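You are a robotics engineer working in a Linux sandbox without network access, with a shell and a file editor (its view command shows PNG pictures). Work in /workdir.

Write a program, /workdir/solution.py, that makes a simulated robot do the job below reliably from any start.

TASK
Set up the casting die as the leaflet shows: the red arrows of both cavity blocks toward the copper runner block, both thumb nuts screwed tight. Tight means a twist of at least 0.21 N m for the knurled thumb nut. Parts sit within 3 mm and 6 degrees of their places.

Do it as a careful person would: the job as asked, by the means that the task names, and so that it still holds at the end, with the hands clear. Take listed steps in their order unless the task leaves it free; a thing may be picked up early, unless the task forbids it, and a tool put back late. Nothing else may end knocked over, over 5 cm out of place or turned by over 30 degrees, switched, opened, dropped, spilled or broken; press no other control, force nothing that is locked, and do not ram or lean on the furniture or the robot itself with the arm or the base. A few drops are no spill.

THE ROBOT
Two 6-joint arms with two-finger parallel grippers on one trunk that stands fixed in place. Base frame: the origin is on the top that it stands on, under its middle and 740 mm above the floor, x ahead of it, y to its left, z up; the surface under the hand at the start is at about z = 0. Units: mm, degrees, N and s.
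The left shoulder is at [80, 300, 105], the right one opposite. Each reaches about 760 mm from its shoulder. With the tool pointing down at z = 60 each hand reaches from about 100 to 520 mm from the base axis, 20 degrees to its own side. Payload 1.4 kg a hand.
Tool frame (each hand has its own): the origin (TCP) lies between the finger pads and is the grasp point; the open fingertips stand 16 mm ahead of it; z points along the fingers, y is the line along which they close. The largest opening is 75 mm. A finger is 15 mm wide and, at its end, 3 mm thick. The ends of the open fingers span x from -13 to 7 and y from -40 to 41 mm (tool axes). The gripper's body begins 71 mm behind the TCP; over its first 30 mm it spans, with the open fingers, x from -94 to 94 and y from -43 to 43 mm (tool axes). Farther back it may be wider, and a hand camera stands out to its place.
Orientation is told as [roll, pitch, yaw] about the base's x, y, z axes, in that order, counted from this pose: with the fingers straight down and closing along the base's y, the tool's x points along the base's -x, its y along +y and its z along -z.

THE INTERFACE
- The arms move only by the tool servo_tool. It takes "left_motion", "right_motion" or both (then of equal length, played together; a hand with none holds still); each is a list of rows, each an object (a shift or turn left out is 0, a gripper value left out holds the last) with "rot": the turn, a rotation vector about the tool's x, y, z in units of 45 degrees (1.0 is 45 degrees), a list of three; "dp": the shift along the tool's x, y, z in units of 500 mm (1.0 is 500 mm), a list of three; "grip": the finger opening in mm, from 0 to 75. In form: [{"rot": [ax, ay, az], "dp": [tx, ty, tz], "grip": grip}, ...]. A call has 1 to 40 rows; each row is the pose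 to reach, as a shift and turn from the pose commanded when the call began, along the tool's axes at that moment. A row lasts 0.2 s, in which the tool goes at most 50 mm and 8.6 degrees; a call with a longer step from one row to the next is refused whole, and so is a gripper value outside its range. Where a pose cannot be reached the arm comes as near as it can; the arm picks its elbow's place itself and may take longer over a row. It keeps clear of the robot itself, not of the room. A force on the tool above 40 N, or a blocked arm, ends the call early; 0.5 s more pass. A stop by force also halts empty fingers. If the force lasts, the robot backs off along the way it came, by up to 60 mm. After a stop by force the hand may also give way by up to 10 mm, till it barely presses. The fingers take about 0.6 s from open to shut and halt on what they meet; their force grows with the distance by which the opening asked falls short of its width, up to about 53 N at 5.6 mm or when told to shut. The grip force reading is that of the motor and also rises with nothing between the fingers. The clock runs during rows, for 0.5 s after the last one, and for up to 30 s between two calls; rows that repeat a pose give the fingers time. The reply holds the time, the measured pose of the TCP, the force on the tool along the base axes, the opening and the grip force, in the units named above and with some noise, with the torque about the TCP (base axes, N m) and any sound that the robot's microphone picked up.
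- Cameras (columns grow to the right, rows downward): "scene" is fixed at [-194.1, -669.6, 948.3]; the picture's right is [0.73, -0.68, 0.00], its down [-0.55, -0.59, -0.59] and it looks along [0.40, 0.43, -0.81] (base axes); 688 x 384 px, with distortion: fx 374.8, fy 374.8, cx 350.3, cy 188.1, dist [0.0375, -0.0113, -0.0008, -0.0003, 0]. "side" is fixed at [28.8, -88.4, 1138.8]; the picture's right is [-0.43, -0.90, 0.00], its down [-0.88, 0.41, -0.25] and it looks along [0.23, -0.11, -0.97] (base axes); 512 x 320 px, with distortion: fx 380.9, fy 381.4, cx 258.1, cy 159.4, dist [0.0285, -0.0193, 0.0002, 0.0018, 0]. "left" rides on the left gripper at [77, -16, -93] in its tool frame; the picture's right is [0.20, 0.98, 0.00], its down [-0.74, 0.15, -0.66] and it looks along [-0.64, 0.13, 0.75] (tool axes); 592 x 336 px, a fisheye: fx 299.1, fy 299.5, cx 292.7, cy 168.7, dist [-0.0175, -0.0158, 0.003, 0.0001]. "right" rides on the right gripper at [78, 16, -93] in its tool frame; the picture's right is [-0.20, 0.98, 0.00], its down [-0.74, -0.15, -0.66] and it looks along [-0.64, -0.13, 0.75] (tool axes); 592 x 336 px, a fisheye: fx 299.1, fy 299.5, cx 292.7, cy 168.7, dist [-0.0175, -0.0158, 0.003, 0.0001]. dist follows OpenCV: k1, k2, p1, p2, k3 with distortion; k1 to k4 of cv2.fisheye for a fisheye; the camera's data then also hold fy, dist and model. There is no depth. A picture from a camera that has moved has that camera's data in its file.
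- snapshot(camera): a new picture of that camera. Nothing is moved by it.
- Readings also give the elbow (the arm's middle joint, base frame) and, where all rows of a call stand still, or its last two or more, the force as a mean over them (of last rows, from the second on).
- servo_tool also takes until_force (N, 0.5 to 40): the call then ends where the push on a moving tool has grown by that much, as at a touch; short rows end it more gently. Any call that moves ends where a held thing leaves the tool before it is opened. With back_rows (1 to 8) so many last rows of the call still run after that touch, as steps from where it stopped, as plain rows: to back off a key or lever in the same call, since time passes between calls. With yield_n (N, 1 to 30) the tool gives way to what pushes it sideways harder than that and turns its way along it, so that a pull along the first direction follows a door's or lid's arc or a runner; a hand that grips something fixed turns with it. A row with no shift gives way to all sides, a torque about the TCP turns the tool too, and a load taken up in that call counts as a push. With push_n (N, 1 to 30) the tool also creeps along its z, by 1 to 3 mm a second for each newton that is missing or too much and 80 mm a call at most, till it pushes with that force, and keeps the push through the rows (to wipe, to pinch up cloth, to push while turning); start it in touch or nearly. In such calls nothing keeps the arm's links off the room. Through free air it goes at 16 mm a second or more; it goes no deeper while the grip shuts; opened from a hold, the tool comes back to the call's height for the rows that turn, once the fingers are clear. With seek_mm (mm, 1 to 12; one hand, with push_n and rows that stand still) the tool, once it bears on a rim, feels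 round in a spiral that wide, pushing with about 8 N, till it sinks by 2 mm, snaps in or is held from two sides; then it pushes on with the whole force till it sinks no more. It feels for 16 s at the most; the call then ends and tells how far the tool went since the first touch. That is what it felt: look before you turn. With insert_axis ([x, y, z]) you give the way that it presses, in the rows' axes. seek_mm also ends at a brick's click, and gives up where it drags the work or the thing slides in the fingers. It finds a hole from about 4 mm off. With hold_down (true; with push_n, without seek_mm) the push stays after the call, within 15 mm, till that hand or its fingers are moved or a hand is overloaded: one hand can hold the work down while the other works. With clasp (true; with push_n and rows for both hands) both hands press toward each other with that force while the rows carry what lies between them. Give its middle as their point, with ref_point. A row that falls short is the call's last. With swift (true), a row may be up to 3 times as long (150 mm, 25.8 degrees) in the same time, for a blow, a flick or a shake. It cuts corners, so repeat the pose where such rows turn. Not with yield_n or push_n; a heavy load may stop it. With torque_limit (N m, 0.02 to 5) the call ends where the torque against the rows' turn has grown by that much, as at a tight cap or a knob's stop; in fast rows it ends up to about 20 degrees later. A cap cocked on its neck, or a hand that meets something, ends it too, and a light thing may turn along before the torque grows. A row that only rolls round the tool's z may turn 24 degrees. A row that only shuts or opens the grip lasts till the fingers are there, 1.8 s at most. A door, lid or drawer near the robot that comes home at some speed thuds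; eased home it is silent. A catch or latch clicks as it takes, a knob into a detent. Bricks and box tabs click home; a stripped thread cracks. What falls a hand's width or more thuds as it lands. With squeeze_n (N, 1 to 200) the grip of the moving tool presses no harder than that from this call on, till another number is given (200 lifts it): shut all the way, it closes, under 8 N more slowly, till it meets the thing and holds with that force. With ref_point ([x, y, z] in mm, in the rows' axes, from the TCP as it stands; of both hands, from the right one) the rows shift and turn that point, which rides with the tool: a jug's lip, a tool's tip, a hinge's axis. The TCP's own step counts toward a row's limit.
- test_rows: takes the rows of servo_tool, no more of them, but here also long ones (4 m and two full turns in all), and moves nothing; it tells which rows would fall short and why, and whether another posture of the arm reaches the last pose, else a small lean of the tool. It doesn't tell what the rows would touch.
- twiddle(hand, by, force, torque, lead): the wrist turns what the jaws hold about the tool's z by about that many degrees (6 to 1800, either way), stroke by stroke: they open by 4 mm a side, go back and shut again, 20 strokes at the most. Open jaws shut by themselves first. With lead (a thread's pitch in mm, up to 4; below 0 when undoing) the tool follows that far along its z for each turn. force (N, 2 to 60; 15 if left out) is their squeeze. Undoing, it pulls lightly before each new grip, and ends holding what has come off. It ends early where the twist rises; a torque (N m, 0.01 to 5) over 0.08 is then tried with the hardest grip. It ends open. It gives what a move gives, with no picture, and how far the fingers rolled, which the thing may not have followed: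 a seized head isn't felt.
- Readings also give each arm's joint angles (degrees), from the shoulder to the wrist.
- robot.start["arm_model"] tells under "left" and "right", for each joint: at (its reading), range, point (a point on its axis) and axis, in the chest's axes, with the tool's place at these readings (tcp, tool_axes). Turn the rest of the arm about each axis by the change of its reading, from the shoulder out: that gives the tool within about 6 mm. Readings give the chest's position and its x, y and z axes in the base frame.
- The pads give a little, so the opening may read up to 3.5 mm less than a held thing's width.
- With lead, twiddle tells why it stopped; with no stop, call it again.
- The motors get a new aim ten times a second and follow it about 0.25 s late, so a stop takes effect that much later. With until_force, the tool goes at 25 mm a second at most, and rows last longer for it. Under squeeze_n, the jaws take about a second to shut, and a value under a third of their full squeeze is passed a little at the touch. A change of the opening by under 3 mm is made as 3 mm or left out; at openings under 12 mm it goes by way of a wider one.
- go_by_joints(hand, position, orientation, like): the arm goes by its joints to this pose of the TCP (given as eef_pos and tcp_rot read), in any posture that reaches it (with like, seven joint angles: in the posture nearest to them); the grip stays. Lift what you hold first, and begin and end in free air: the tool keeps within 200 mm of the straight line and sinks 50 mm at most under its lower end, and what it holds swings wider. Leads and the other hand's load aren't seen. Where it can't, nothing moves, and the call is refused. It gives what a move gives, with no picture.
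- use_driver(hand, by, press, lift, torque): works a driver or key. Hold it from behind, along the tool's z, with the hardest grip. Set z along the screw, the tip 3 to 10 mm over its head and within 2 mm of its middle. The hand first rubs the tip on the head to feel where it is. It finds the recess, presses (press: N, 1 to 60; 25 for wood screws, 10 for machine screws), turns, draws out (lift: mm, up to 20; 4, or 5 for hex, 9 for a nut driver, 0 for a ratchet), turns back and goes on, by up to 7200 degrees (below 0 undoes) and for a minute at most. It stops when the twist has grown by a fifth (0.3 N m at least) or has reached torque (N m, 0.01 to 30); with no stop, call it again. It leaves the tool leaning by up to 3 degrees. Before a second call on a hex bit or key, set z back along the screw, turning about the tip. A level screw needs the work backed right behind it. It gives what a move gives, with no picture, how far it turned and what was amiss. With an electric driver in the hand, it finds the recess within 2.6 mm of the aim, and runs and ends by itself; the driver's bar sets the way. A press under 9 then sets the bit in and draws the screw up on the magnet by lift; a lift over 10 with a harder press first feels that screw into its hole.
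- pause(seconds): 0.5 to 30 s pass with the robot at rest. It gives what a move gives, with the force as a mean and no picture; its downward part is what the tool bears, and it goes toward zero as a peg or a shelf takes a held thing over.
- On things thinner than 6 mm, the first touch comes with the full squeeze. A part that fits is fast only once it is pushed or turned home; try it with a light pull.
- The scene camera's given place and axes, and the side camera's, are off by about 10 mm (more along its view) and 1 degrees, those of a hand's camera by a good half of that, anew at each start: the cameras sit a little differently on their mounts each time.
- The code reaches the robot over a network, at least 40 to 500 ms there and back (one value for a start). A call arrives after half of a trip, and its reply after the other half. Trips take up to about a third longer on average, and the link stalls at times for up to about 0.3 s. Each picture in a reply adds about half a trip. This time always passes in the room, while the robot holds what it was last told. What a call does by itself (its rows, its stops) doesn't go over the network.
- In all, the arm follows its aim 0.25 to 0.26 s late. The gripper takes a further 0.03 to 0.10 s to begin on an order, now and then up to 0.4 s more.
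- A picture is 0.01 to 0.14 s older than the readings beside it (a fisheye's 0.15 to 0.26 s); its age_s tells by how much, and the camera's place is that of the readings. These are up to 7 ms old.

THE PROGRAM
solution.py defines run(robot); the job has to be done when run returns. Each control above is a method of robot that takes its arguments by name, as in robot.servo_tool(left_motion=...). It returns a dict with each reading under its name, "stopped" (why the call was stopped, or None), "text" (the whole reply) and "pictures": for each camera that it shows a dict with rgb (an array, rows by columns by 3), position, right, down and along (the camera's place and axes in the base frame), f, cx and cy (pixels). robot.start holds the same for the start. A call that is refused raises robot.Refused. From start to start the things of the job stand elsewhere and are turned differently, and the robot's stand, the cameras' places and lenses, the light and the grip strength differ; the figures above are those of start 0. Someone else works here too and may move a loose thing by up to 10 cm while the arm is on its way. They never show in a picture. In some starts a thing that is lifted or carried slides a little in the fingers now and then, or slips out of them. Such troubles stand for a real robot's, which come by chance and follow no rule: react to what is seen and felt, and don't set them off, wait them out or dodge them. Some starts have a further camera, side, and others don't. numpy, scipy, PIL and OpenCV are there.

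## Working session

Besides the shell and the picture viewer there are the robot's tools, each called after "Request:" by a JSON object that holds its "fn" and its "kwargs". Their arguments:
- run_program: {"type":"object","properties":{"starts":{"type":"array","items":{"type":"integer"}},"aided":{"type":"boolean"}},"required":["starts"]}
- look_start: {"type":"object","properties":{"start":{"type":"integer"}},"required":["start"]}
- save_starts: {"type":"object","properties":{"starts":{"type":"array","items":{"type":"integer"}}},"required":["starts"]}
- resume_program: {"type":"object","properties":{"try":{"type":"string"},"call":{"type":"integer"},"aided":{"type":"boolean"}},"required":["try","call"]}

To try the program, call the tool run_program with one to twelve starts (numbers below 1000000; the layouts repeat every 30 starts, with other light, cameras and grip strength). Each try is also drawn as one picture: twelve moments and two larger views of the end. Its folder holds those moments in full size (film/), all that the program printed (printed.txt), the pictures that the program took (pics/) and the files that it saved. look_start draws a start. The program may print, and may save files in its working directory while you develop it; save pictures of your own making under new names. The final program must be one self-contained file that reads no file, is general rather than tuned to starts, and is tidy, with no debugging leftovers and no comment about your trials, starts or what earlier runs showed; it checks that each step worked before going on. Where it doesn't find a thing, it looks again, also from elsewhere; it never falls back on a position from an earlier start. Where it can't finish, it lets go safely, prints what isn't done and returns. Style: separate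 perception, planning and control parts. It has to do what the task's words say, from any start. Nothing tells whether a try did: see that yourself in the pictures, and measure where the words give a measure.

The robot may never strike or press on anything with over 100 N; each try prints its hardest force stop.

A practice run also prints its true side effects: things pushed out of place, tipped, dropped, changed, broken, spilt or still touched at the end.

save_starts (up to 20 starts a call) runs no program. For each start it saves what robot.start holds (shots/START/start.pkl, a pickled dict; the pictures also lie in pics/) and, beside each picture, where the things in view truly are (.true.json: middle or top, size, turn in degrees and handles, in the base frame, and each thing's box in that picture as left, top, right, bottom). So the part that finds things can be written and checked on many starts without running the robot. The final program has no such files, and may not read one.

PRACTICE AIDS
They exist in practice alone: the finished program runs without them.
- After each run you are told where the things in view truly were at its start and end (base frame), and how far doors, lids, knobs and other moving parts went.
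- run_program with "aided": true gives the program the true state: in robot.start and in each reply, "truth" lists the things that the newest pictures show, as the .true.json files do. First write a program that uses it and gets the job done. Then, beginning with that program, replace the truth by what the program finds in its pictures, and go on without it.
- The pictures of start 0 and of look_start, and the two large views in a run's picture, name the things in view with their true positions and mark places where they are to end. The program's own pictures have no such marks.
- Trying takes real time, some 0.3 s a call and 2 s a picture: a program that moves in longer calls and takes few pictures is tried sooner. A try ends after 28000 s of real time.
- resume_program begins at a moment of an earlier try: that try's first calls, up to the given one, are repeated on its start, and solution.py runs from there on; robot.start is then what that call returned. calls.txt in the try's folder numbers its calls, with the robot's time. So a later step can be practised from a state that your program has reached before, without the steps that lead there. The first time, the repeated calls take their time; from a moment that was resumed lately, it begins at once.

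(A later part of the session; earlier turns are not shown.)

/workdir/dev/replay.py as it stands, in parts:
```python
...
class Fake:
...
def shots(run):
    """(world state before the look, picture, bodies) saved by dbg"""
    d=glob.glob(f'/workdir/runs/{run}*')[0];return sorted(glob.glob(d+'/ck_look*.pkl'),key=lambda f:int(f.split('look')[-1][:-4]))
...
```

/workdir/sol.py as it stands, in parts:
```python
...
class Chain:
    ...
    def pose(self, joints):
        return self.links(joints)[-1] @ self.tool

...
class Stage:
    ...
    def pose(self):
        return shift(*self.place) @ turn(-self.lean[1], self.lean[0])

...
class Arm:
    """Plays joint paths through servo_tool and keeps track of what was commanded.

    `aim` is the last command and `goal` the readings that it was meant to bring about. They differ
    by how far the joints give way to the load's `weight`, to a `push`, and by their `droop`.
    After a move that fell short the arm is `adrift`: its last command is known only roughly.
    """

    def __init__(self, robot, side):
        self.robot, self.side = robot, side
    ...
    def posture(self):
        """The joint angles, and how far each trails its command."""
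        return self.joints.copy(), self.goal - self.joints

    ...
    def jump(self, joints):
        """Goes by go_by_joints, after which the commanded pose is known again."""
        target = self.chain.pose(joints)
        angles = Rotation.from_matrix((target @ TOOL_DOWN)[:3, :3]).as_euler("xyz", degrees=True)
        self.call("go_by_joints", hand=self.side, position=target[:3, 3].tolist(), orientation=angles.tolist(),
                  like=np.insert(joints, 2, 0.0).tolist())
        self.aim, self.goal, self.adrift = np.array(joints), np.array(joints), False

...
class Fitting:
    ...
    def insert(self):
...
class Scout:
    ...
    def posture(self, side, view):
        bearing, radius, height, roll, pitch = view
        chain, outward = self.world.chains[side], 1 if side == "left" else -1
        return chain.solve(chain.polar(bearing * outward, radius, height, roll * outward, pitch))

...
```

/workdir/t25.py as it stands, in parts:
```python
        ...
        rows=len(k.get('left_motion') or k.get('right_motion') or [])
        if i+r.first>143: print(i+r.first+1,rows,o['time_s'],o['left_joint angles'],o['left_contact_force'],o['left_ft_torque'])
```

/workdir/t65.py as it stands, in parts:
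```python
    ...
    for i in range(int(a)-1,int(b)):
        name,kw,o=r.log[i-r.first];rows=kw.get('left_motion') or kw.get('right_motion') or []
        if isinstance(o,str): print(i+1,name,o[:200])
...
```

```bash
cd /workdir && export OMP_NUM_THREADS=1; cat > t73.py <<'EOF'
from dev.replay import *
np.set_printoptions(precision=1,suppress=True,linewidth=220)
run=sys.argv[1];side=sys.argv[2]
for f in shots(run):
    n=int(f.split('look')[-1][:-4])
    if not int(sys.argv[3])<=n<=int(sys.argv[4]): continue
    r=Fake(run) if 'r' not in globals() else r
    G['_R'][0]=r;W,s,posture,gap,b=G['restore'](f)
    if s!=side: continue
    e=W.errors[side];sd=np.sqrt(np.diag(W.covariance))
    print(n,b[0].kind.name[:8] if b else '','tcp',W.pose(side)[:3,3],'read',W.chains[side].pose(posture[0])[:3,3],'off',W.mean[e['offset']],'base',W.mean[e['base']],'mount',W.mean[e['mount']],sd[e['mount']][:3],'fing',W.mean[W.fingers[side].slot][:3])
EOF
python3 t73.py 045_start100 left 0 1200 | awk 'NR%3==1' | cut -c1-230;  python3 t73.py 045_start100 right 1170 1200| cut -c1-230; grep -n "FINGERTIP =" src/*
```

```text
191 copper r tcp [292.3 239.   67.5] read [294.6 241.1  66.1] off [ 0.2  0.3 -0.6  0.6  0.1 -1.8] base [ 0.9 -2.6 -2.   0.1 -1.1  0. ] mount [-1.3  0.9  5.7 -0.1  0.4 -0.1] [1.1 0.6 0.6] fing [-0.7  0.2 -0.1]
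206 copper r tcp [ 177.8 -164.5   89.6] read [ 181.  -161.3   96.1] off [ 0.2  0.3 -0.2  0.3  0.1 -1.8] base [ 0.8 -2.5 -1.   0.1 -1.1 -0. ] mount [-1.2  1.   5.6 -0.1  0.4 -0.1] [1.1 0.5 0.5] fing [-0.7  0.3 -0.1]
219 copper r tcp [ 176.5 -160.7   74.5] read [ 180.3 -157.5   82. ] off [ 0.3  0.3 -0.1  0.2  0.1 -2. ] base [ 0.9 -2.6 -0.9  0.1 -1.1  0.1] mount [-1.7  1.3  5.3 -0.2  0.5 -0.3] [0.7 0.4 0.4] fing [-0.8  0.2 -0.4]
240 copper r tcp [ 180.8 -158.9   68.2] read [ 184.6 -156.    75.7] off [ 0.3  0.3 -0.1  0.2  0.1 -2.1] base [ 0.9 -2.6 -0.8  0.1 -1.1  0.1] mount [-1.7  1.3  5.3 -0.2  0.5 -0.3] [0.7 0.4 0.4] fing [-0.9  0.2 -0.4]
270 copper r tcp [ 179.5 -160.9   81.3] read [ 181.7 -157.3   88.4] off [ 0.4  0.3  0.   0.1  0.  -2.1] base [ 0.9 -2.6 -0.6  0.1 -1.1  0.2] mount [-1.7  1.3  5.2 -0.2  0.5 -0.3] [0.7 0.4 0.4] fing [-0.8  0.2 -0.4]
297 copper r tcp [ 179.3 -161.9   78.3] read [ 183.7 -157.9   85.5] off [ 0.4  0.3  0.   0.1  0.1 -2.1] base [ 0.9 -2.6 -0.6  0.1 -1.2  0.1] mount [-1.7  1.5  5.1 -0.2  0.5 -0.3] [0.7 0.4 0.4] fing [-0.9  0.3 -0.5]
315 copper r tcp [ 176.8 -160.5   63.7] read [ 180.2 -157.6   71.8] off [ 0.3  0.3  0.1  0.   0.1 -2.1] base [ 0.9 -2.6 -0.4  0.1 -1.2  0.1] mount [-1.7  1.5  5.1 -0.2  0.5 -0.3] [0.7 0.4 0.4] fing [-0.8  0.3 -0.5]
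336 copper r tcp [ 182.1 -160.    68.9] read [ 185.4 -157.2   76.5] off [ 0.3  0.3  0.1 -0.   0.1 -2.1] base [ 0.9 -2.6 -0.2  0.1 -1.1  0.1] mount [-1.7  1.5  5.1 -0.2  0.5 -0.4] [0.7 0.4 0.4] fing [-0.9  0.3 -0.5]
367 copper r tcp [231.2  94.7  55.4] read [231.9  98.4  56.9] off [ 0.3  0.2 -0.1  0.1  0.1 -2.1] base [ 0.9 -2.7 -0.7  0.1 -1.1  0.1] mount [-1.7  1.6  5.  -0.2  0.5 -0.4] [0.7 0.3 0.4] fing [-0.9  0.3 -0.6]
849 slot cor tcp [-13.5 213.1  27.4] read [-14.1 216.6  31.2] off [ 0.3  0.2 -0.2  0.1  0.1 -2.2] base [ 0.5 -2.4 -1.   0.1 -1.1  0.1] mount [-1.7  1.5  5.1 -0.2  0.6 -0.4] [0.7 0.3 0.4] fing [-0.9  0.3 -0.6]
866 slot cor tcp [-12.  214.9  26.6] read [-12.5 218.5  30.7] off [ 0.2  0.2 -0.1  0.1  0.1 -2.2] base [ 0.5 -2.5 -1.   0.1 -1.2  0. ] mount [-1.7  1.5  5.1 -0.2  0.6 -0.4] [0.7 0.3 0.4] fing [-0.9  0.3 -0.5]
900 slot cor tcp [-13.2 215.1  42.5] read [-13.2 219.2  47.1] off [ 0.2  0.2 -0.   0.1  0.1 -2.2] base [ 0.5 -2.5 -1.   0.1 -1.2  0. ] mount [-1.7  1.5  5.2 -0.2  0.6 -0.4] [0.7 0.3 0.4] fing [-0.9  0.3 -0.5]
909 slot cor tcp [-12.5 215.   24.5] read [-13.  219.1  29.3] off [ 0.2  0.2 -0.   0.1  0.1 -2.2] base [ 0.5 -2.5 -0.9  0.1 -1.2  0. ] mount [-1.7  1.4  5.2 -0.2  0.5 -0.4] [0.7 0.3 0.4] fing [-0.9  0.3 -0.5]
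929 slot cor tcp [ 163.8 -105.7   84.4] read [ 167.  -102.9   90.3] off [ 0.2  0.2  0.   0.1  0.1 -2.2] base [ 0.5 -2.5 -0.9  0.1 -1.2  0. ] mount [-1.7  1.4  5.2 -0.2  0.5 -0.4] [0.7 0.3 0.4] fing [-0.9  0.3 -0.5]
943 slot cor tcp [ 174.8 -110.3   76.1] read [ 177.  -108.1   81.6] off [ 0.2  0.2 -0.   0.1  0.1 -2.1] base [ 0.3 -2.6 -0.9  0.1 -1.2  0. ] mount [-1.5  1.4  5.3 -0.2  0.5 -0.3] [0.5 0.3 0.3] fing [-0.9  0.3 -0.5]
1032 cover bl tcp [327.2 130.2  27.4] read [330.3 130.   27.4] off [ 0.2  0.2 -0.1  0.1  0.1 -2.1] base [ 0.3 -2.6 -0.5  0.1 -1.2  0. ] mount [-1.5  1.1  5.5 -0.2  0.5 -0.3] [0.5 0.3 0.3] fing [-0.8  0.3 -0.3]
1100 cover bl tcp [286.1  87.   15.7] read [289.   86.5  17. ] off [ 0.4  0.3  0.  -0.   0.1 -2. ] base [ 0.1 -2.5 -0.2  0.1 -1.1  0.2] mount [-1.4  1.2  5.1 -0.2  0.5 -0.3] [0.5 0.3 0.3] fing [-0.6  0.3 -0.4]
1106 cover bl tcp [285.6  85.9  16.2] read [290.4  86.2  16.4] off [ 0.4  0.3  0.  -0.   0.1 -2. ] base [ 0.1 -2.5 -0.2  0.1 -1.1  0.2] mount [-1.4  1.2  5.  -0.2  0.5 -0.3] [0.5 0.3 0.3] fing [-0.6  0.3 -0.4]
1153 cover bl tcp [310.9 112.   30.5] read [314.6 111.4  31.9] off [ 0.5  0.4  0.  -0.1  0.1 -2. ] base [ 0.1 -2.4 -0.2  0.1 -1.1  0.3] mount [-1.4  1.2  4.7 -0.2  0.4 -0.2] [0.5 0.3 0.3] fing [-0.5  0.2 -0.5]
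1162 cover bl tcp [312.7 108.3  16.5] read [316.1 109.1  17.3] off [ 0.4  0.4  0.1 -0.   0.1 -1.9] base [ 0.1 -2.4 -0.5  0.1 -1.1  0.3] mount [-1.3  1.2  4.7 -0.2  0.4 -0.2] [0.5 0.3 0.3] fing [-0.5  0.2 -0.5]
1171 cover bl tcp [312.9 108.2  16.9] read [316.3 108.6  17.5] off [ 0.4  0.4  0.1 -0.   0.1 -1.9] base [ 0.1 -2.4 -0.4  0.1 -1.1  0.2] mount [-1.3  1.2  4.7 -0.2  0.4 -0.2] [0.5 0.3 0.3] fing [-0.5  0.2 -0.5]
1178 cover bl tcp [308.9 112.7  55.1] read [307.9 119.9  58.9] off [-0.7 -0.4  0.8  0.6 -0.7 -3.8] base [ 1.1  2.7 -1.1 -0.1 -0.6 -0.1] mount [5.6 4.  2.8 0.6 0.4 0.2] [0.4 0.3 0.3] fing [-0.5 -0.1 -0.3]
1181 cover bl tcp [311.1 108.4  34.7] read [310.6 115.3  38.8] off [-0.6 -0.4  0.8  0.6 -0.7 -3.8] base [ 1.1  2.7 -1.1 -0.1 -0.6 -0.1] mount [5.6 4.1 2.8 0.6 0.4 0.2] [0.4 0.3 0.3] fing [-0.5 -0.1 -0.4]
1184 cover bl tcp [311.8 108.9  18.2] read [311.5 116.   22.6] off [-0.6 -0.4  0.8  0.6 -0.7 -3.8] base [ 1.1  2.6 -1.1 -0.1 -0.6 -0.1] mount [5.6 4.1 2.8 0.6 0.4 0.2] [0.3 0.3 0.3] fing [-0.5 -0.1 -0.4]
1194 cover bl tcp [ 179.9 -122.9   89.2] read [ 179.9 -120.    92.3] off [-0.6 -0.4  0.8  0.6 -0.7 -3.8] base [ 1.1  2.6 -1.2 -0.1 -0.6 -0.1] mount [5.6 4.1 2.8 0.6 0.4 0.2] [0.3 0.3 0.3] fing [-0.5 -0.1 -0.4]
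src/22_shapes.py:210:OPEN, FINGERTIP = 75.0, 15.7
```

```bash
cd /workdir && export OMP_NUM_THREADS=1; cat > t74.py <<'EOF'
from dev.replay import *
np.set_printoptions(precision=1,suppress=True,linewidth=220)
run=sys.argv[1];r=Fake(run);G['_R'][0]=r
fs=[f for f in glob.glob(r.dir+'/ck_*.pkl') if 'look' not in f]
import re
for f in sorted(fs,key=lambda f:int(re.findall(r'\d+',f)[-1])):
    j=G['restore'](f);j=j[0] if isinstance(j,tuple) else j
    print(f.split('ck_')[-1][:-4].ljust(6),*[f"| {s[0]} droop {h.arm.droop} w {h.arm.weight:.1f} lack {h.arm.joints-h.arm.goal} {'ADRIFT'*h.arm.adrift}" for s,h in j.hands.items()])
EOF
python3 t74.py 045_start100 | cut -c1-210; python3 - <<'EOF'
import sys;sys.path.insert(0,'/workdir')
from dev.replay import *
r=Fake('045_start100')
for i in range(940,1033):
    n,k,o=r.log[i]
    if n=='servo_tool' and 'left_motion' in k or n=='go_by_joints': print(i+1,n,len(k.get('left_motion',[])),o['left_eef_pos'],o['left_joint angles'],o['text'][:300].replace('\n',' ').split('time_s')[0])
EOF
```

```text
93     | l droop [0.  0.2 0.1 0.  0.  0. ] w 0.0 lack [ 0.3 -0.8  0.2  0.2 -0.   0.2]  | r droop [0.  0.2 0.1 0.  0.  0. ] w 0.0 lack [-0.  -0.2 -0.1  0.1 -0.2 -0.1] 
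t349   | l droop [-0.5 -3.2  4.4 -4.7 -1.6 -0.1] w 5.8 lack [-0.1 -1.   0.6  1.4 -0.8 -0.1]  | r droop [0.  0.2 0.1 0.  0.  0. ] w 0.0 lack [ 0.4 -0.4  0.1 -0.1  0.5 -0.1] 
367    | l droop [-0.5 -3.2  4.4 -4.7 -1.6 -0.1] w 0.0 lack [-0.6  2.1 -0.6 -0.7 -1.5 -1.4]  | r droop [0.  0.2 0.1 0.  0.  0. ] w 0.0 lack [ 0.4 -0.4  0.1 -0.1  0.5 -0.1] 
487    | l droop [-0.5 -3.2  4.4 -4.7 -1.6 -0.1] w 0.0 lack [-0.8  6.9  0.7 -0.1  1.  -1.2]  | r droop [ 0.   0.2  0.2 -0.1 -0.   0. ] w 0.0 lack [-0.1 -0.1  0.  -0.4  0.  -0.2] 
609    | l droop [-0.5 -3.2  4.4 -4.7 -1.6 -0.1] w 0.0 lack [-0.8  6.9  0.7 -0.1  1.  -1.2]  | r droop [ 0.1  0.   0.2 -0.1 -0.   0. ] w 0.0 lack [-0.1  0.1  0.1 -0.4  0.   0. ] 
682    | l droop [-0.5 -3.2  4.4 -4.7 -1.6 -0.1] w 0.0 lack [-0.8  6.9  0.7 -0.1  1.  -1.2]  | r droop [ 0.1  0.   0.1 -0.1 -0.   0. ] w 0.0 lack [ 0.1  0.3 -0.  -0.3  0.   0. ] 
784    | l droop [-0.5 -3.2  4.4 -4.7 -1.6 -0.1] w 0.0 lack [-0.8  6.9  0.7 -0.1  1.  -1.2]  | r droop [ 0.1  0.   0.2 -0.1  0.  -0. ] w 0.0 lack [-0.   0.4 -0.1 -0.4  0.1  0.1] 
t872   | l droop [ 0.6 -1.4  2.3 -4.4  0.5  1.3] w 0.0 lack [ 0.8  1.4 -1.6  0.2  1.5  0.9]  | r droop [ 0.1  0.   0.2 -0.1  0.  -0. ] w 0.0 lack [-0.  -0.5  0.1  0.2  0.2 -0.5] 
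876    | l droop [ 0.6 -1.4  2.3 -4.4  0.5  1.3] w 0.0 lack [ 0.7 -0.4  0.7 -0.6 -0.   0.5]  | r droop [ 0.1  0.   0.2 -0.1  0.  -0. ] w 0.0 lack [-0.  -0.5  0.1  0.2  0.2 -0.5] 
958    | l droop [ 0.1 -2.4  1.8 -4.8 -0.5  0.1] w 0.0 lack [-0.3  0.6  0.4  0.3 -2.9 -0.8]  | r droop [ 0.1  0.   0.2 -0.1  0.  -0. ] w 0.0 lack [-0.  -0.5  0.1  0.2  0.2 -0.5] 
t1032  | l droop [ 0.1 -2.4  1.8 -4.8 -0.5  0.1] w 0.0 lack [-0.9  3.6  1.6  0.5 -4.5 -1.3]  | r droop [ 0.1  0.   0.2 -0.1  0.  -0. ] w 0.0 lack [-0.  -0.5  0.1  0.2  0.2 -0.5] 
r1033  | l droop [ 0.1 -2.4  1.8 -4.8 -0.5  0.1] w 0.0 lack [-1.5  2.6 -0.2 -0.3 -3.3 -1. ]  | r droop [ 0.1  0.   0.2 -0.1  0.  -0. ] w 0.0 lack [-0.  -0.5  0.1  0.2  0.2 -0.5] 
1039   | l droop [ 0.1 -2.4  1.8 -4.8 -0.5  0.1] w 0.0 lack [-1.3  4.6  3.4 -0.4 -4.1 -2.2]  | r droop [ 0.1  0.   0.2 -0.1  0.  -0. ] w 0.0 lack [-0.  -0.5  0.1  0.2  0.2 -0.5] 
t1057  | l droop [ 0.1 -2.4  1.8 -4.8 -0.5  0.1] w 0.0 lack [-0.9  3.9  2.2  0.3 -3.6 -1.3]  | r droop [ 0.1  0.   0.2 -0.1  0.  -0. ] w 0.0 lack [-0.  -0.5  0.1  0.2  0.2 -0.5] 
r1058  | l droop [ 0.1 -2.4  1.8 -4.8 -0.5  0.1] w 0.0 lack [-1.3  3.4  0.1 -0.9 -2.8 -0.9]  | r droop [ 0.1  0.   0.2 -0.1  0.  -0. ] w 0.0 lack [-0.  -0.5  0.1  0.2  0.2 -0.5] 
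1064   | l droop [ 0.1 -2.4  1.8 -4.8 -0.5  0.1] w 0.0 lack [-1.5  4.3  3.6 -0.6 -4.4 -2.6]  | r droop [ 0.1  0.   0.2 -0.1  0.  -0. ] w 0.0 lack [-0.  -0.5  0.1  0.2  0.2 -0.5] 
t1110  | l droop [ 0.1 -0.7  2.  -1.3 -5.1  0.1] w 0.0 lack [ 0.3  0.7  0.2  2.8 -3.2  0.5]  | r droop [ 0.1  0.   0.2 -0.1  0.  -0. ] w 0.0 lack [-0.  -0.5  0.1  0.2  0.2 -0.5] 
1111   | l droop [ 0.1 -0.7  2.  -1.3 -5.1  0.1] w 0.0 lack [-0.7  2.8  1.7 -4.1 -0.3 -0.5]  | r droop [ 0.1  0.   0.2 -0.1  0.  -0. ] w 0.0 lack [-0.  -0.5  0.1  0.2  0.2 -0.5] 
t1116  | l droop [ 0.1 -0.7  2.  -1.3 -5.1  0.1] w 0.0 lack [-0.2  4.2  5.  -3.9  3.7 -0.7]  | r droop [ 0.1  0.   0.2 -0.1  0.  -0. ] w 0.0 lack [ 0.4 -1.3  1.9 -1.1 -0.2  0.2] 
r1116  | l droop [ 0.1 -0.7  2.  -1.3 -5.1  0.1] w 0.0 lack [0. 0. 0. 0. 0. 0.]  | r droop [ 0.1  0.   0.2 -0.1  0.  -0. ] w 0.0 lack [ 0.4 -1.3  1.9 -1.1 -0.2  0.2] 
1123   | l droop [ 0.1 -0.7  2.  -1.3 -5.1  0.1] w 0.0 lack [-1.9  1.7  3.7 -4.4 -0.3 -2.5]  | r droop [ 0.1  0.   0.2 -0.1  0.  -0. ] w 0.0 lack [ 0.1 -0.4  0.2  0.7  0.3  0.1] 
t1171  | l droop [-0.2  0.5  2.5 -3.1 -4.9  0.3] w 0.0 lack [-0.1  0.5  0.2 -1.2  0.2 -0. ]  | r droop [ 0.1  0.   0.2 -0.1  0.  -0. ] w 0.0 lack [ 0.1 -0.4  0.2  0.7  0.3  0.1] 
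1173   | l droop [-0.2  0.5  2.5 -3.1 -4.9  0.3] w 0.0 lack [-1.   1.2  2.4 -2.7 -0.7 -0.4]  | r droop [ 0.1  0.   0.2 -0.1  0.  -0. ] w 0.0 lack [ 0.1 -0.4  0.2  0.7  0.3  0.1] 
1218   | l droop [-0.2  0.5  2.5 -3.1 -4.9  0.3] w 0.0 lack [ 0.4  3.2  3.9 -2.2  4.5 -0.4]  | r droop [ 0.1  0.1  0.2 -0.2  0.  -0.1] w 0.0 lack [ 0.1 -0.4  0.5 -0.6 -0.  -0.1] 
1235   | l droop [-0.2  0.5  2.5 -3.1 -4.9  0.3] w 0.0 lack [0. 0. 0. 0. 0. 0.]  | r droop [ 0.1  0.1  0.2 -0.2  0.  -0.1] w 0.0 lack [0. 0. 0. 0. 0. 0.] ADRIFT
t1235  | l droop [-0.2  0.5  2.5 -3.1 -4.9  0.3] w 0.0 lack [ 0.4  3.2  3.9 -2.2  4.5 -0.4]  | r droop [ 0.1  0.1  0.2 -0.2  0.  -0.1] w 0.0 lack [0. 0. 0. 0. 0. 0.] ADRIFT
1250   | l droop [-0.2  0.5  2.5 -3.1 -4.9  0.3] w 0.0 lack [0. 0. 0. 0. 0. 0.]  | r droop [ 0.1  0.1  0.2 -0.2  0.  -0.1] w 0.0 lack [0. 0. 0. 0. 0. 0.] ADRIFT
t1250  | l droop [-0.2  0.5  2.5 -3.1 -4.9  0.3] w 0.0 lack [ 0.   3.2  3.5 -2.   4.6 -0.5]  | r droop [ 0.1  0.1  0.2 -0.2  0.  -0.1] w 0.0 lack [0. 0. 0. 0. 0. 0.] ADRIFT
1301   | l droop [-0.2  0.5  2.5 -3.1 -4.9  0.3] w 0.0 lack [ 0.1  3.1  3.4 -1.9  4.5 -0.5]  | r droop [ 0.1  0.1  0.2 -0.1  0.   0. ] w 0.0 lack [ 0.1 -0.4  0.2 -0.5 -0.2 -0. ] 
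1362   | l droop [-0.2  0.5  2.5 -3.1 -4.9  0.3] w 0.0 lack [ 0.1  3.1  3.4 -1.9  4.5 -0.5]  | r droop [ 0.1  0.1  0.2 -0.1 -0.   0. ] w 0.0 lack [ 0.   0.3  0.4 -0.6  0.1  0. ] 
1407   | l droop [-0.2  0.5  2.5 -3.1 -4.9  0.3] w 0.0 lack [ 0.1  3.1  3.4 -1.9  4.5 -0.5]  | r droop [ 0.1  0.1  0.2 -0.1  0.1 -0. ] w 0.0 lack [-0.1 -0.1  0.2 -0.5  0.2  0.2] 
1488   | l droop [-0.2  0.5  2.5 -3.1 -4.9  0.3] w 0.0 lack [ 0.1  3.1  3.4 -1.9  4.5 -0.5]  | r droop [ 0.1 -0.   0.3 -0.1  0.   0. ] w 0.0 lack [-0.   0.2  0.1 -0.3 -0.1  0.1] 
1588   | l droop [-0.2  0.5  2.5 -3.1 -4.9  0.3] w 0.0 lack [ 0.1  3.1  3.4 -1.9  4.5 -0.5]  | r droop [ 0.1  0.   0.2 -0.1  0.   0.1] w 0.0 lack [ 0.1  0.3  0.  -0.3  0.1  0. ] 
1632   | l droop [-0.2  0.5  2.5 -3.1 -4.9  0.3] w 0.0 lack [ 0.1  3.1  3.4 -1.9  4.5 -0.5]  | r droop [ 0.1  0.1  0.2 -0.1 -0.   0. ] w 0.0 lack [ 0.1  0.3  0.1 -0.4  0.1  0. ] 
1799   | l droop [-0.2  0.5  2.5 -3.1 -4.9  0.3] w 0.0 lack [ 0.1  3.1  3.4 -1.9  4.5 -0.5]  | r droop [ 0.   0.1  0.2 -0.1 -0.  -0.1] w 0.0 lack [-0.   0.2  0.1 -0.2  0.1  0.1] 
1862   | l droop [-0.2  0.5  2.5 -3.1 -4.9  0.3] w 0.0 lack [ 0.1  3.1  3.4 -1.9  4.5 -0.5]  | r droop [ 0.   0.1  0.3 -0.2 -0.  -0. ] w 0.0 lack [ 0.1  0.2  0.  -0.4  0.1  0.2] 
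942 servo_tool 20 [177.0, -108.1, 81.6] [89.1, 27.0, 0.0, 89.0, 57.2, 115.1, -89.4] 
945 servo_tool 10 [175.9, -111.0, 71.2] [89.4, 28.0, 0.0, 90.3, 54.7, 115.8, -89.1] 
947 servo_tool 10 [178.8, -106.8, 65.0] [89.0, 28.5, 0.0, 90.9, 54.8, 115.6, -89.3] 
949 servo_tool 38 [172.6, -108.9, 61.8] [92.7, 34.1, 0.0, 87.5, 58.9, 125.3, -85.7] 
951 servo_tool 11 [171.7, -109.1, 58.8] [92.8, 34.3, 0.0, 87.9, 58.4, 125.2, -85.6] 
954 servo_tool 12 [171.8, -109.0, 58.6] [92.8, 34.4, 0.0, 87.6, 58.7, 125.0, -85.7] 
955 servo_tool 2 [171.2, -108.1, 58.3] [92.8, 34.4, 0.0, 87.6, 58.9, 124.7, -85.6] 
957 servo_tool 17 [168.8, -105.5, 83.9] [92.7, 32.6, 0.0, 83.7, 65.4, 123.3, -86.2] 
978 servo_tool 40 [302.1, 418.8, 171.4] [-23.7, 1.4, 0.0, 91.7, 78.1, 89.6, -16.4] 
979 servo_tool 40 [174.3, 423.8, 122.8] [-44.8, -5.7, 0.0, 112.5, 81.4, 89.9, -10.3] 
980 servo_tool 6 [170.5, 412.2, 115.7] [-45.1, -5.1, 0.0, 114.6, 81.8, 90.2, -0.5] 
1031 servo_tool 20 [330.3, 130.0, 27.4] [28.0, 18.9, 0.0, 104.6, 53.5, 90.0, 32.6] 
1033 servo_tool 10 [329.2, 130.2, 25.7] [26.4, 20.9, 0.0, 102.9, 55.4, 86.7, 31.5] 
```

```bash
cd /workdir && export OMP_NUM_THREADS=1; sed -n 1,52p runs/045_start100/trace.txt | cut -c1-150;  python3 - <<'EOF'
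import sys;sys.path.insert(0,'/workdir')
from dev.replay import *
r=Fake('045_start100')
for i in range(186,280):
    n,k,o=r.log[i]
    if n=='servo_tool' and 'left_motion' in k or n=='go_by_joints': print(i+1,n,len(k.get('left_motion',[])),o['left_eef_pos'],o['left_joint angles'],o['left_contact_force'],o['text'][:400].replace('\n',' ').split('time_s')[0])
EOF
```

```text
187 TAKE copper runner block left pitch 20 tilt 0  cost 7.9 5.1 seat [293.2 236.2 -0.1]
  191 look 2 / 2 0.56/1.00   gap 48.0 w 0.0
  194 look 2 / 2 0.50/1.00   gap 48.0 w 0.0
  197 look 2 / 2 0.46/1.00   gap 48.0 w 0.0
  206 look 4 / 4 0.50/0.56 0.67/0.83  [-3.5 1.5 42.7 0.3 1.1 0.4] gap 27.8 w 5.0
  213 look 4 / 4 0.59/0.55 0.65/0.82  [-3.2 1.8 13.7 1.5 7.7 -0.3] gap 27.8 w 5.3
  216 look 4 / 4 0.59/0.55 0.60/0.77  [-4.0 -0.4 25.6 -4.6 8.5 -0.2] gap 27.8 w 5.3
  219 look 4 / 4 0.52/0.55 0.61/0.77  [-4.7 -1.1 25.8 -5.0 8.8 -0.0] gap 27.8 w 5.2
    221 stage [-3.9 -3.0 17.1 -5.0 9.0 0.0] [0.1 2.6 -3.9]
    223 stage [2.3 5.4 6.1 -3.8 7.1 -0.3] [0.7 1.2 -3.2]
    225 stage [-0.6 -2.0 5.9 -2.5 8.0 0.0] [-0.7 -1.0 -4.5]
    227 stage [4.9 -1.3 5.1 -2.0 6.9 0.3] [-0.4 -0.8 -1.7]
    229 stage [8.2 0.5 4.7 -0.6 -1.1 0.1] [-0.7 1.7 -2.7]
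  attempt False [8.0 5.0]
  234 look 4 / 4 0.59/0.55 0.66/0.80  [-2.5 1.0 18.2 4.4 7.6 -0.1] gap 27.8 w 5.1
  237 look 4 / 4 0.60/0.55 0.66/0.80  [-2.3 1.1 19.5 4.5 7.6 0.0] gap 27.8 w 5.0
  240 look 4 / 4 0.60/0.55 0.66/0.80  [-2.4 1.3 19.1 4.6 7.8 -0.0] gap 27.8 w 4.9
    242 stage [-2.2 2.2 10.8 4.7 8.1 -0.1] [-0.1 -2.4 -4.5]
    244 stage [5.6 -5.4 8.8 4.4 7.1 0.8] [-1.0 -2.5 -2.9]
    246 stage [-2.5 1.8 11.1 1.5 8.9 0.0] [0.1 0.1 -3.8]
    248 stage [8.8 -0.7 6.4 1.0 6.5 0.4] [-0.2 1.8 -2.7]
    250 stage [8.4 -0.0 5.4 0.6 -0.8 0.6] [0.7 5.4 -2.9]
  attempt False [8.0 -5.0]
  258 look 4 / 4 0.56/0.55 0.64/0.74  [3.1 -1.6 31.8 -0.7 -1.7 0.0] gap 27.8 w 5.2
  264 look 4 / 4 0.56/0.55 0.65/0.74  [2.6 -1.4 31.9 -0.7 -1.7 -0.0] gap 27.8 w 5.5
  270 look 4 / 4 0.57/0.55 0.65/0.74  [2.1 -1.2 31.8 -0.8 -1.7 -0.1] gap 27.8 w 5.7
  285 look 4 / 4 0.60/0.55 0.60/0.82  [0.5 3.8 33.7 2.8 -1.9 -0.2] gap 27.8 w 5.6
  291 look 4 / 4 0.57/0.55 0.65/0.79  [1.8 2.2 29.2 3.0 -3.0 0.0] gap 27.8 w 5.6
  297 look 4 / 4 0.57/0.55 0.64/0.79  [1.9 1.9 29.0 3.0 -3.0 0.1] gap 27.8 w 5.6
  309 look 4 / 4 0.53/0.54 0.66/0.77  [-4.7 -1.5 11.5 -3.8 8.1 0.6] gap 27.8 w 5.7
  312 look 4 / 4 0.60/0.56 0.60/0.80  [-5.7 -0.1 13.9 -4.1 8.1 0.4] gap 27.8 w 5.8
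  315 look 4 / 4 0.63/0.56 0.63/0.77  [-4.2 -0.7 15.0 -4.5 7.8 0.2] gap 27.8 w 5.9
    317 stage [-4.3 -1.7 8.3 -4.6 8.5 0.2] [0.1 -1.8 -4.6]
    319 stage [-0.6 5.5 3.7 -3.5 7.5 -0.1] [1.5 2.0 -5.6]
    321 stage [-2.7 2.6 3.6 -1.5 8.2 0.1] [-1.4 -0.8 -5.0]
    323 stage [-0.1 2.9 0.7 -0.5 7.5 0.0] [0.8 -2.3 -3.7]
    325 stage [6.7 2.7 3.4 0.5 -1.0 -0.3] [-0.7 4.2 -4.0]
    327 stage [5.9 3.6 2.7 0.6 -1.3 -0.4] [-0.9 -2.0 1.7]
  328 look 4 / 4 0.60/0.51 0.67/0.83  [6.0 3.8 3.3 0.5 -1.4 -0.5] gap 27.8 w 5.9
  attempt False [8.0 5.0]
  333 look 4 / 4 0.59/0.55 0.68/0.80  [-2.6 0.2 17.2 5.2 8.2 0.4] gap 27.8 w 5.8
  336 look 4 / 4 0.59/0.55 0.64/0.80  [-4.1 0.8 19.8 5.2 8.5 0.3] gap 27.8 w 5.8
  339 look 4 / 4 0.60/0.55 0.61/0.80  [-3.6 0.9 20.9 5.2 8.4 0.3] gap 27.8 w 5.8
    341 stage [-4.3 0.4 14.0 5.2 8.8 0.2] [0.0 0.0 -4.5]
    343 stage [5.6 -5.4 8.3 5.0 7.1 1.1] [-0.6 -2.2 -1.4]
    345 stage [-4.1 1.8 11.7 1.6 9.0 0.1] [0.2 1.4 -4.3]
    347 stage [6.7 -0.7 6.0 1.0 6.6 0.5] [-0.7 -0.9 -1.7]
    349 stage [7.7 1.4 5.1 0.9 -0.9 0.1] [0.3 -0.2 -2.5]
  attempt False [8.0 -5.0]
349 TROUBLE the copper runner block doesn't go in
  359 look 4 / 4 0.56/0.56   gap 27.8 w 5.8
  367 look 3 / 3 0.42/0.88   gap 37.8 w 0.0
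190 servo_tool 12 [294.6, 241.1, 66.1] [-6.0, 8.4, 0.0, 115.5, 67.7, 73.3, 56.9] [-0.2, 0.6, 1.3] 
193 servo_tool 21 [296.7, 241.7, 62.1] [-6.0, 9.1, 0.0, 115.6, 66.8, 73.3, 56.9] [0.1, 0.4, 1.1] 
196 servo_tool 29 [297.1, 241.4, 35.2] [-6.0, 11.7, 0.0, 119.2, 60.7, 73.2, 56.8] [-0.5, 0.1, -0.4] 
198 servo_tool 2 [297.3, 241.6, 35.2] [-6.1, 11.7, 0.0, 119.2, 60.7, 73.2, 56.8] [-2.1, 0.6, 0.4] 
200 servo_tool 17 [296.6, 241.3, 66.0] [-6.1, 9.1, 0.0, 114.8, 68.0, 73.2, 56.8] [-1.1, -1.0, -5.5] 
204 servo_tool 40 [272.1, -44.8, 110.2] [67.8, 31.1, 0.0, 70.1, 75.7, 99.7, -60.8] [-2.6, 6.5, -7.3] 
205 servo_tool 15 [181.0, -161.3, 96.1] [86.7, 43.5, 0.0, 56.5, 76.6, 108.5, -91.1] [0.0, 6.6, -8.0] 
208 servo_tool 20 [181.8, -159.6, 93.9] [86.7, 43.4, 0.0, 57.2, 76.4, 108.7, -91.5] [-0.8, -1.5, -4.6] 
210 servo_tool 9 [182.1, -158.5, 75.9] [86.6, 43.4, 0.0, 61.2, 72.8, 108.7, -91.8] [-0.4, -2.0, -4.9] 
212 servo_tool 39 [180.5, -157.5, 70.2] [88.2, 36.2, 0.0, 77.0, 56.8, 113.1, -90.2] [0.2, -6.9, -4.2] 
215 servo_tool 34 [179.8, -157.0, 81.7] [90.1, 35.8, 0.0, 78.0, 55.9, 119.8, -88.3] [0.1, 1.4, -4.9] 
218 servo_tool 20 [180.3, -157.5, 82.0] [90.2, 35.8, 0.0, 78.1, 55.6, 120.1, -88.2] [-0.7, -2.8, -4.1] 
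221 servo_tool 9 [181.8, -156.5, 72.7] [90.0, 35.9, 0.0, 80.2, 53.2, 120.2, -88.4] [0.1, 2.6, -3.9] 
223 servo_tool 10 [174.1, -151.8, 62.5] [90.7, 36.4, 0.0, 80.8, 54.1, 119.0, -87.9] [0.7, 1.2, -3.2] 
225 servo_tool 16 [182.1, -154.3, 62.0] [89.2, 36.2, 0.0, 80.8, 52.9, 117.4, -89.1] [-0.7, -1.0, -4.5] 
227 servo_tool 10 [181.6, -149.5, 61.3] [89.1, 36.1, 0.0, 80.8, 54.3, 117.0, -88.9] [-0.4, -0.8, -1.7] 
229 servo_tool 31 [180.7, -151.4, 60.7] [88.8, 43.2, 0.0, 67.8, 68.0, 115.7, -89.4] [-0.7, 1.7, -2.7] 
231 servo_tool 9 [182.7, -156.8, 74.0] [88.6, 43.6, 0.0, 64.1, 70.6, 115.4, -89.8] [0.1, 4.2, -6.3] 
233 servo_tool 39 [184.6, -156.4, 75.1] [86.8, 35.5, 0.0, 76.0, 58.2, 110.2, -91.1] [1.0, -3.7, -4.3] 
236 servo_tool 20 [184.7, -156.1, 76.2] [86.7, 35.4, 0.0, 75.7, 58.6, 110.2, -91.1] [0.3, -2.8, -5.0] 
239 servo_tool 20 [184.6, -156.0, 75.7] [86.7, 35.3, 0.0, 76.1, 58.2, 110.0, -91.2] [0.0, 0.1, -6.9] 
242 servo_tool 9 [183.6, -155.6, 66.9] [86.8, 35.3, 0.0, 78.1, 55.9, 109.9, -91.2] [-0.1, -2.4, -4.5] 
244 servo_tool 10 [190.3, -148.8, 64.9] [86.0, 35.0, 0.0, 79.0, 56.4, 110.2, -91.3] [-1.0, -2.5, -2.9] 
246 servo_tool 14 [181.1, -155.5, 66.6] [88.1, 35.0, 0.0, 80.0, 53.9, 113.3, -90.0] [0.1, 0.1, -3.8] 
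248 servo_tool 10 [183.1, -145.9, 62.1] [88.0, 35.1, 0.0, 80.7, 55.5, 113.8, -90.0] [-0.2, 1.8, -2.7] 
250 servo_tool 31 [182.1, -151.2, 61.5] [88.3, 43.0, 0.0, 67.5, 68.3, 114.5, -89.6] [0.7, 5.4, -2.9] 
252 servo_tool 9 [181.8, -157.1, 76.0] [88.5, 43.3, 0.0, 63.8, 70.8, 114.7, -90.0] [-0.1, 1.5, -6.9] 
257 servo_tool 31 [182.1, -156.4, 88.4] [88.7, 44.7, 0.0, 59.0, 75.9, 115.8, -89.9] [1.0, 8.4, -6.3] 
263 servo_tool 20 [181.9, -156.8, 88.5] [88.8, 44.8, 0.0, 58.9, 75.9, 115.8, -89.9] [0.2, 8.1, -6.5] 
269 servo_tool 20 [181.7, -157.3, 88.4] [88.8, 44.8, 0.0, 58.8, 75.9, 115.9, -89.9] [0.0, 8.3, -5.6] 
279 servo_tool 13 [183.1, -160.8, 74.4] [88.5, 43.8, 0.0, 63.6, 70.0, 115.2, -89.9] [-0.8, -9.9, -3.6] 
```

```bash
cd /workdir && export OMP_NUM_THREADS=1; python3 - <<'EOF'
import sys;sys.path.insert(0,'/workdir')
from dev.replay import *
np.set_printoptions(precision=1,suppress=True,linewidth=220)
r=Fake('045_start100')
print(r.log[256][2]['text'])
for i in list(range(208,214))+list(range(250,266)):
    n,k,o=r.log[i]
    if n=='test_rows': print(i+1,len(k['left_motion']),o['text'][:260])
    elif n=='servo_tool':
        rows=k['left_motion'];print(i+1,len(rows),'last dp',np.array(rows[-1]['dp'])*500,'rot',np.array(rows[-1]['rot'])*45,o['left_eef_pos'],o['left_tcp_rot'],o['left_elbow'],o['right_elbow'],o['right_eef_pos'],o['right_contact_force'])
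EOF
ls runs/045_start100/film | head -20
```

```text
time_s: 316.9
left_eef_pos: [182.1, -156.4, 88.4]
left_tcp_rot: [0.4, 25.8, -178.5]
left_contact_force: [1.0, 8.4, -6.3]
left_mean force: [0.93, 8.59, -6.22]
left_ft_torque: [-0.03, 0.09, 0.0]
left_finger_gap: 27.8
left_finger_force: 55.6
left_joint angles: [88.7, 44.7, 0.0, 59.0, 75.9, 115.8, -89.9]
left_elbow: [65.0, 94.0, 293.0]
right_eef_pos: [177.5, -417.1, 149.3]
right_tcp_rot: [-0.3, -0.1, -44.9]
right_contact_force: [-0.2, -0.4, 0.7]
right_mean force: [0.45, -0.59, 0.13]
right_ft_torque: [-0.02, 0.01, 0.02]
right_finger_gap: 75.0
right_finger_force: 0.0
right_joint angles: [-44.6, -13.4, 0.0, 110.8, 82.5, 90.3, 0.2]
right_elbow: [31.1, -271.2, 362.0]
left joints allow a turn about the tool's z of: [20.0, 0.0]
chest position: [0.0, 0.0, 104.9]
chest axes: [[1.0, 0.0, 0.0], [0.0, 1.0, 0.0], [0.0, 0.0, 1.0]]
209 9 every row is in reach
210 9 last dp [-7.1 -0.7 16.9] rot [ 0.1 -0.   0.1] [182.1, -158.5, 75.9] [2.2, 18.7, -177.6] [72.0, 99.0, 296.8] [32.0, -272.1, 362.1] [178.5, -418.4, 149.5] [0.9, -1.0, 1.4]
211 39 every row is in reach
212 39 last dp [-0.   0.4 -2.1] rot [-8.5  5.  -3.4] [180.5, -157.5, 70.2] [10.7, 22.8, -174.2] [65.9, 124.0, 318.1] [32.0, -272.1, 362.1] [178.3, -418.2, 149.4] [2.0, -0.1, 0.6]
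214 34 every row is in reach
251 9 every row is in reach
252 9 last dp [ 18.    8.4 -28.9] rot [-2.7  1.6 -1.1] [181.8, -157.1, 76.0] [2.3, 24.6, -177.5] [65.0, 98.9, 297.1] [31.1, -271.2, 362.0] [177.6, -417.1, 149.3] [-0.4, -0.1, 0.6]
253 31 left hand would fall short: row 5, 7, 9, 11, 13, 15, 17, 19, 21, 23, 25, 27, 28, 29, 30, 31 (row 5: the arm would meet the other arm; short by 3.0 mm and 1.0 degrees; no clear posture reaches the last pose from here; it does with the tool turned by [-9.0, -11.
254 31 left hand would fall short: row 7, 9, 11, 13, 15, 17, 19, 21, 23, 25, 27, 29, 31 (row 7: the arm would meet the other arm; short by 4.0 mm and 1.0 degrees; no clear posture reaches the last pose from here; it does with the tool turned by [-9.0, -11.0, -6.0] de
255 31 left hand would fall short: row 9, 11, 13, 15, 17, 19, 21, 23, 25, 27, 29 (row 9: the arm would meet the other arm; short by 5.0 mm and 2.0 degrees; no clear posture reaches the last pose from here; it does with the tool turned by [-9.0, -11.0, -6.0] degrees a
256 31 every row is in reach
257 31 last dp [ 0.1 -0.9 -0.1] rot [4.7 3.4 2.7] [182.1, -156.4, 88.4] [0.4, 25.8, -178.5] [65.0, 94.0, 293.0] [31.1, -271.2, 362.0] [177.5, -417.1, 149.3] [-0.2, -0.4, 0.7]
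259 20 left hand would fall short: row 1, 3, 5, 7, 9, 11, 13, 15, 17, 19, 20 (row 1: the arm would meet the other arm; short by 9.0 mm and 3.0 degrees; no clear posture reaches the last pose from here; it does with the tool turned by [0.0, -15.0, 0.0] degrees about t
260 20 left hand would fall short: row 1, 3, 5, 7, 9, 11, 13, 15, 17, 19, 20 (row 1: the arm would meet the other arm; short by 7.0 mm and 2.0 degrees; no clear posture reaches the last pose from here; it does with the tool turned by [0.0, -15.0, 0.0] degrees about t
261 20 left hand would fall short: row 1, 3, 5, 7, 9, 11, 13, 15, 17, 19, 20 (row 1: the arm would meet the other arm; short by 4.0 mm and 2.0 degrees; no clear posture reaches the last pose from here; it does with the tool turned by [0.0, -15.0, 0.0] degrees about t
262 20 every row is in reach
263 20 last dp [-0.8  0.8  0. ] rot [0.4 0.6 0.5] [181.9, -156.8, 88.5] [0.4, 25.8, -178.5] [64.0, 94.0, 292.1] [31.1, -271.2, 362.0] [177.5, -417.0, 149.3] [0.3, -0.4, -0.2]
265 20 left hand would fall short: row 1, 3, 5, 7, 9, 11, 13, 15, 17, 19, 20 (row 1: the arm would meet the other arm; short by 9.0 mm and 3.0 degrees; no clear posture reaches the last pose from here; it does with the tool turned by [0.0, -15.0, 0.0] degrees about t
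266 20 left hand would fall short: row 1, 3, 5, 7, 9, 11, 13, 15, 17, 19, 20 (row 1: the arm would meet the other arm; short by 6.0 mm and 2.0 degrees; no clear posture reaches the last pose from here; it does with the tool turned by [0.0, -15.0, 0.0] degrees about t
00_0s.png
01_56s.png
02_118s.png
03_193s.png
04_317s.png
05_512s.png
06_784s.png
07_1028s.png
08_1276s.png
09_1507s.png
10_1858s.png
11_2247s.png
```

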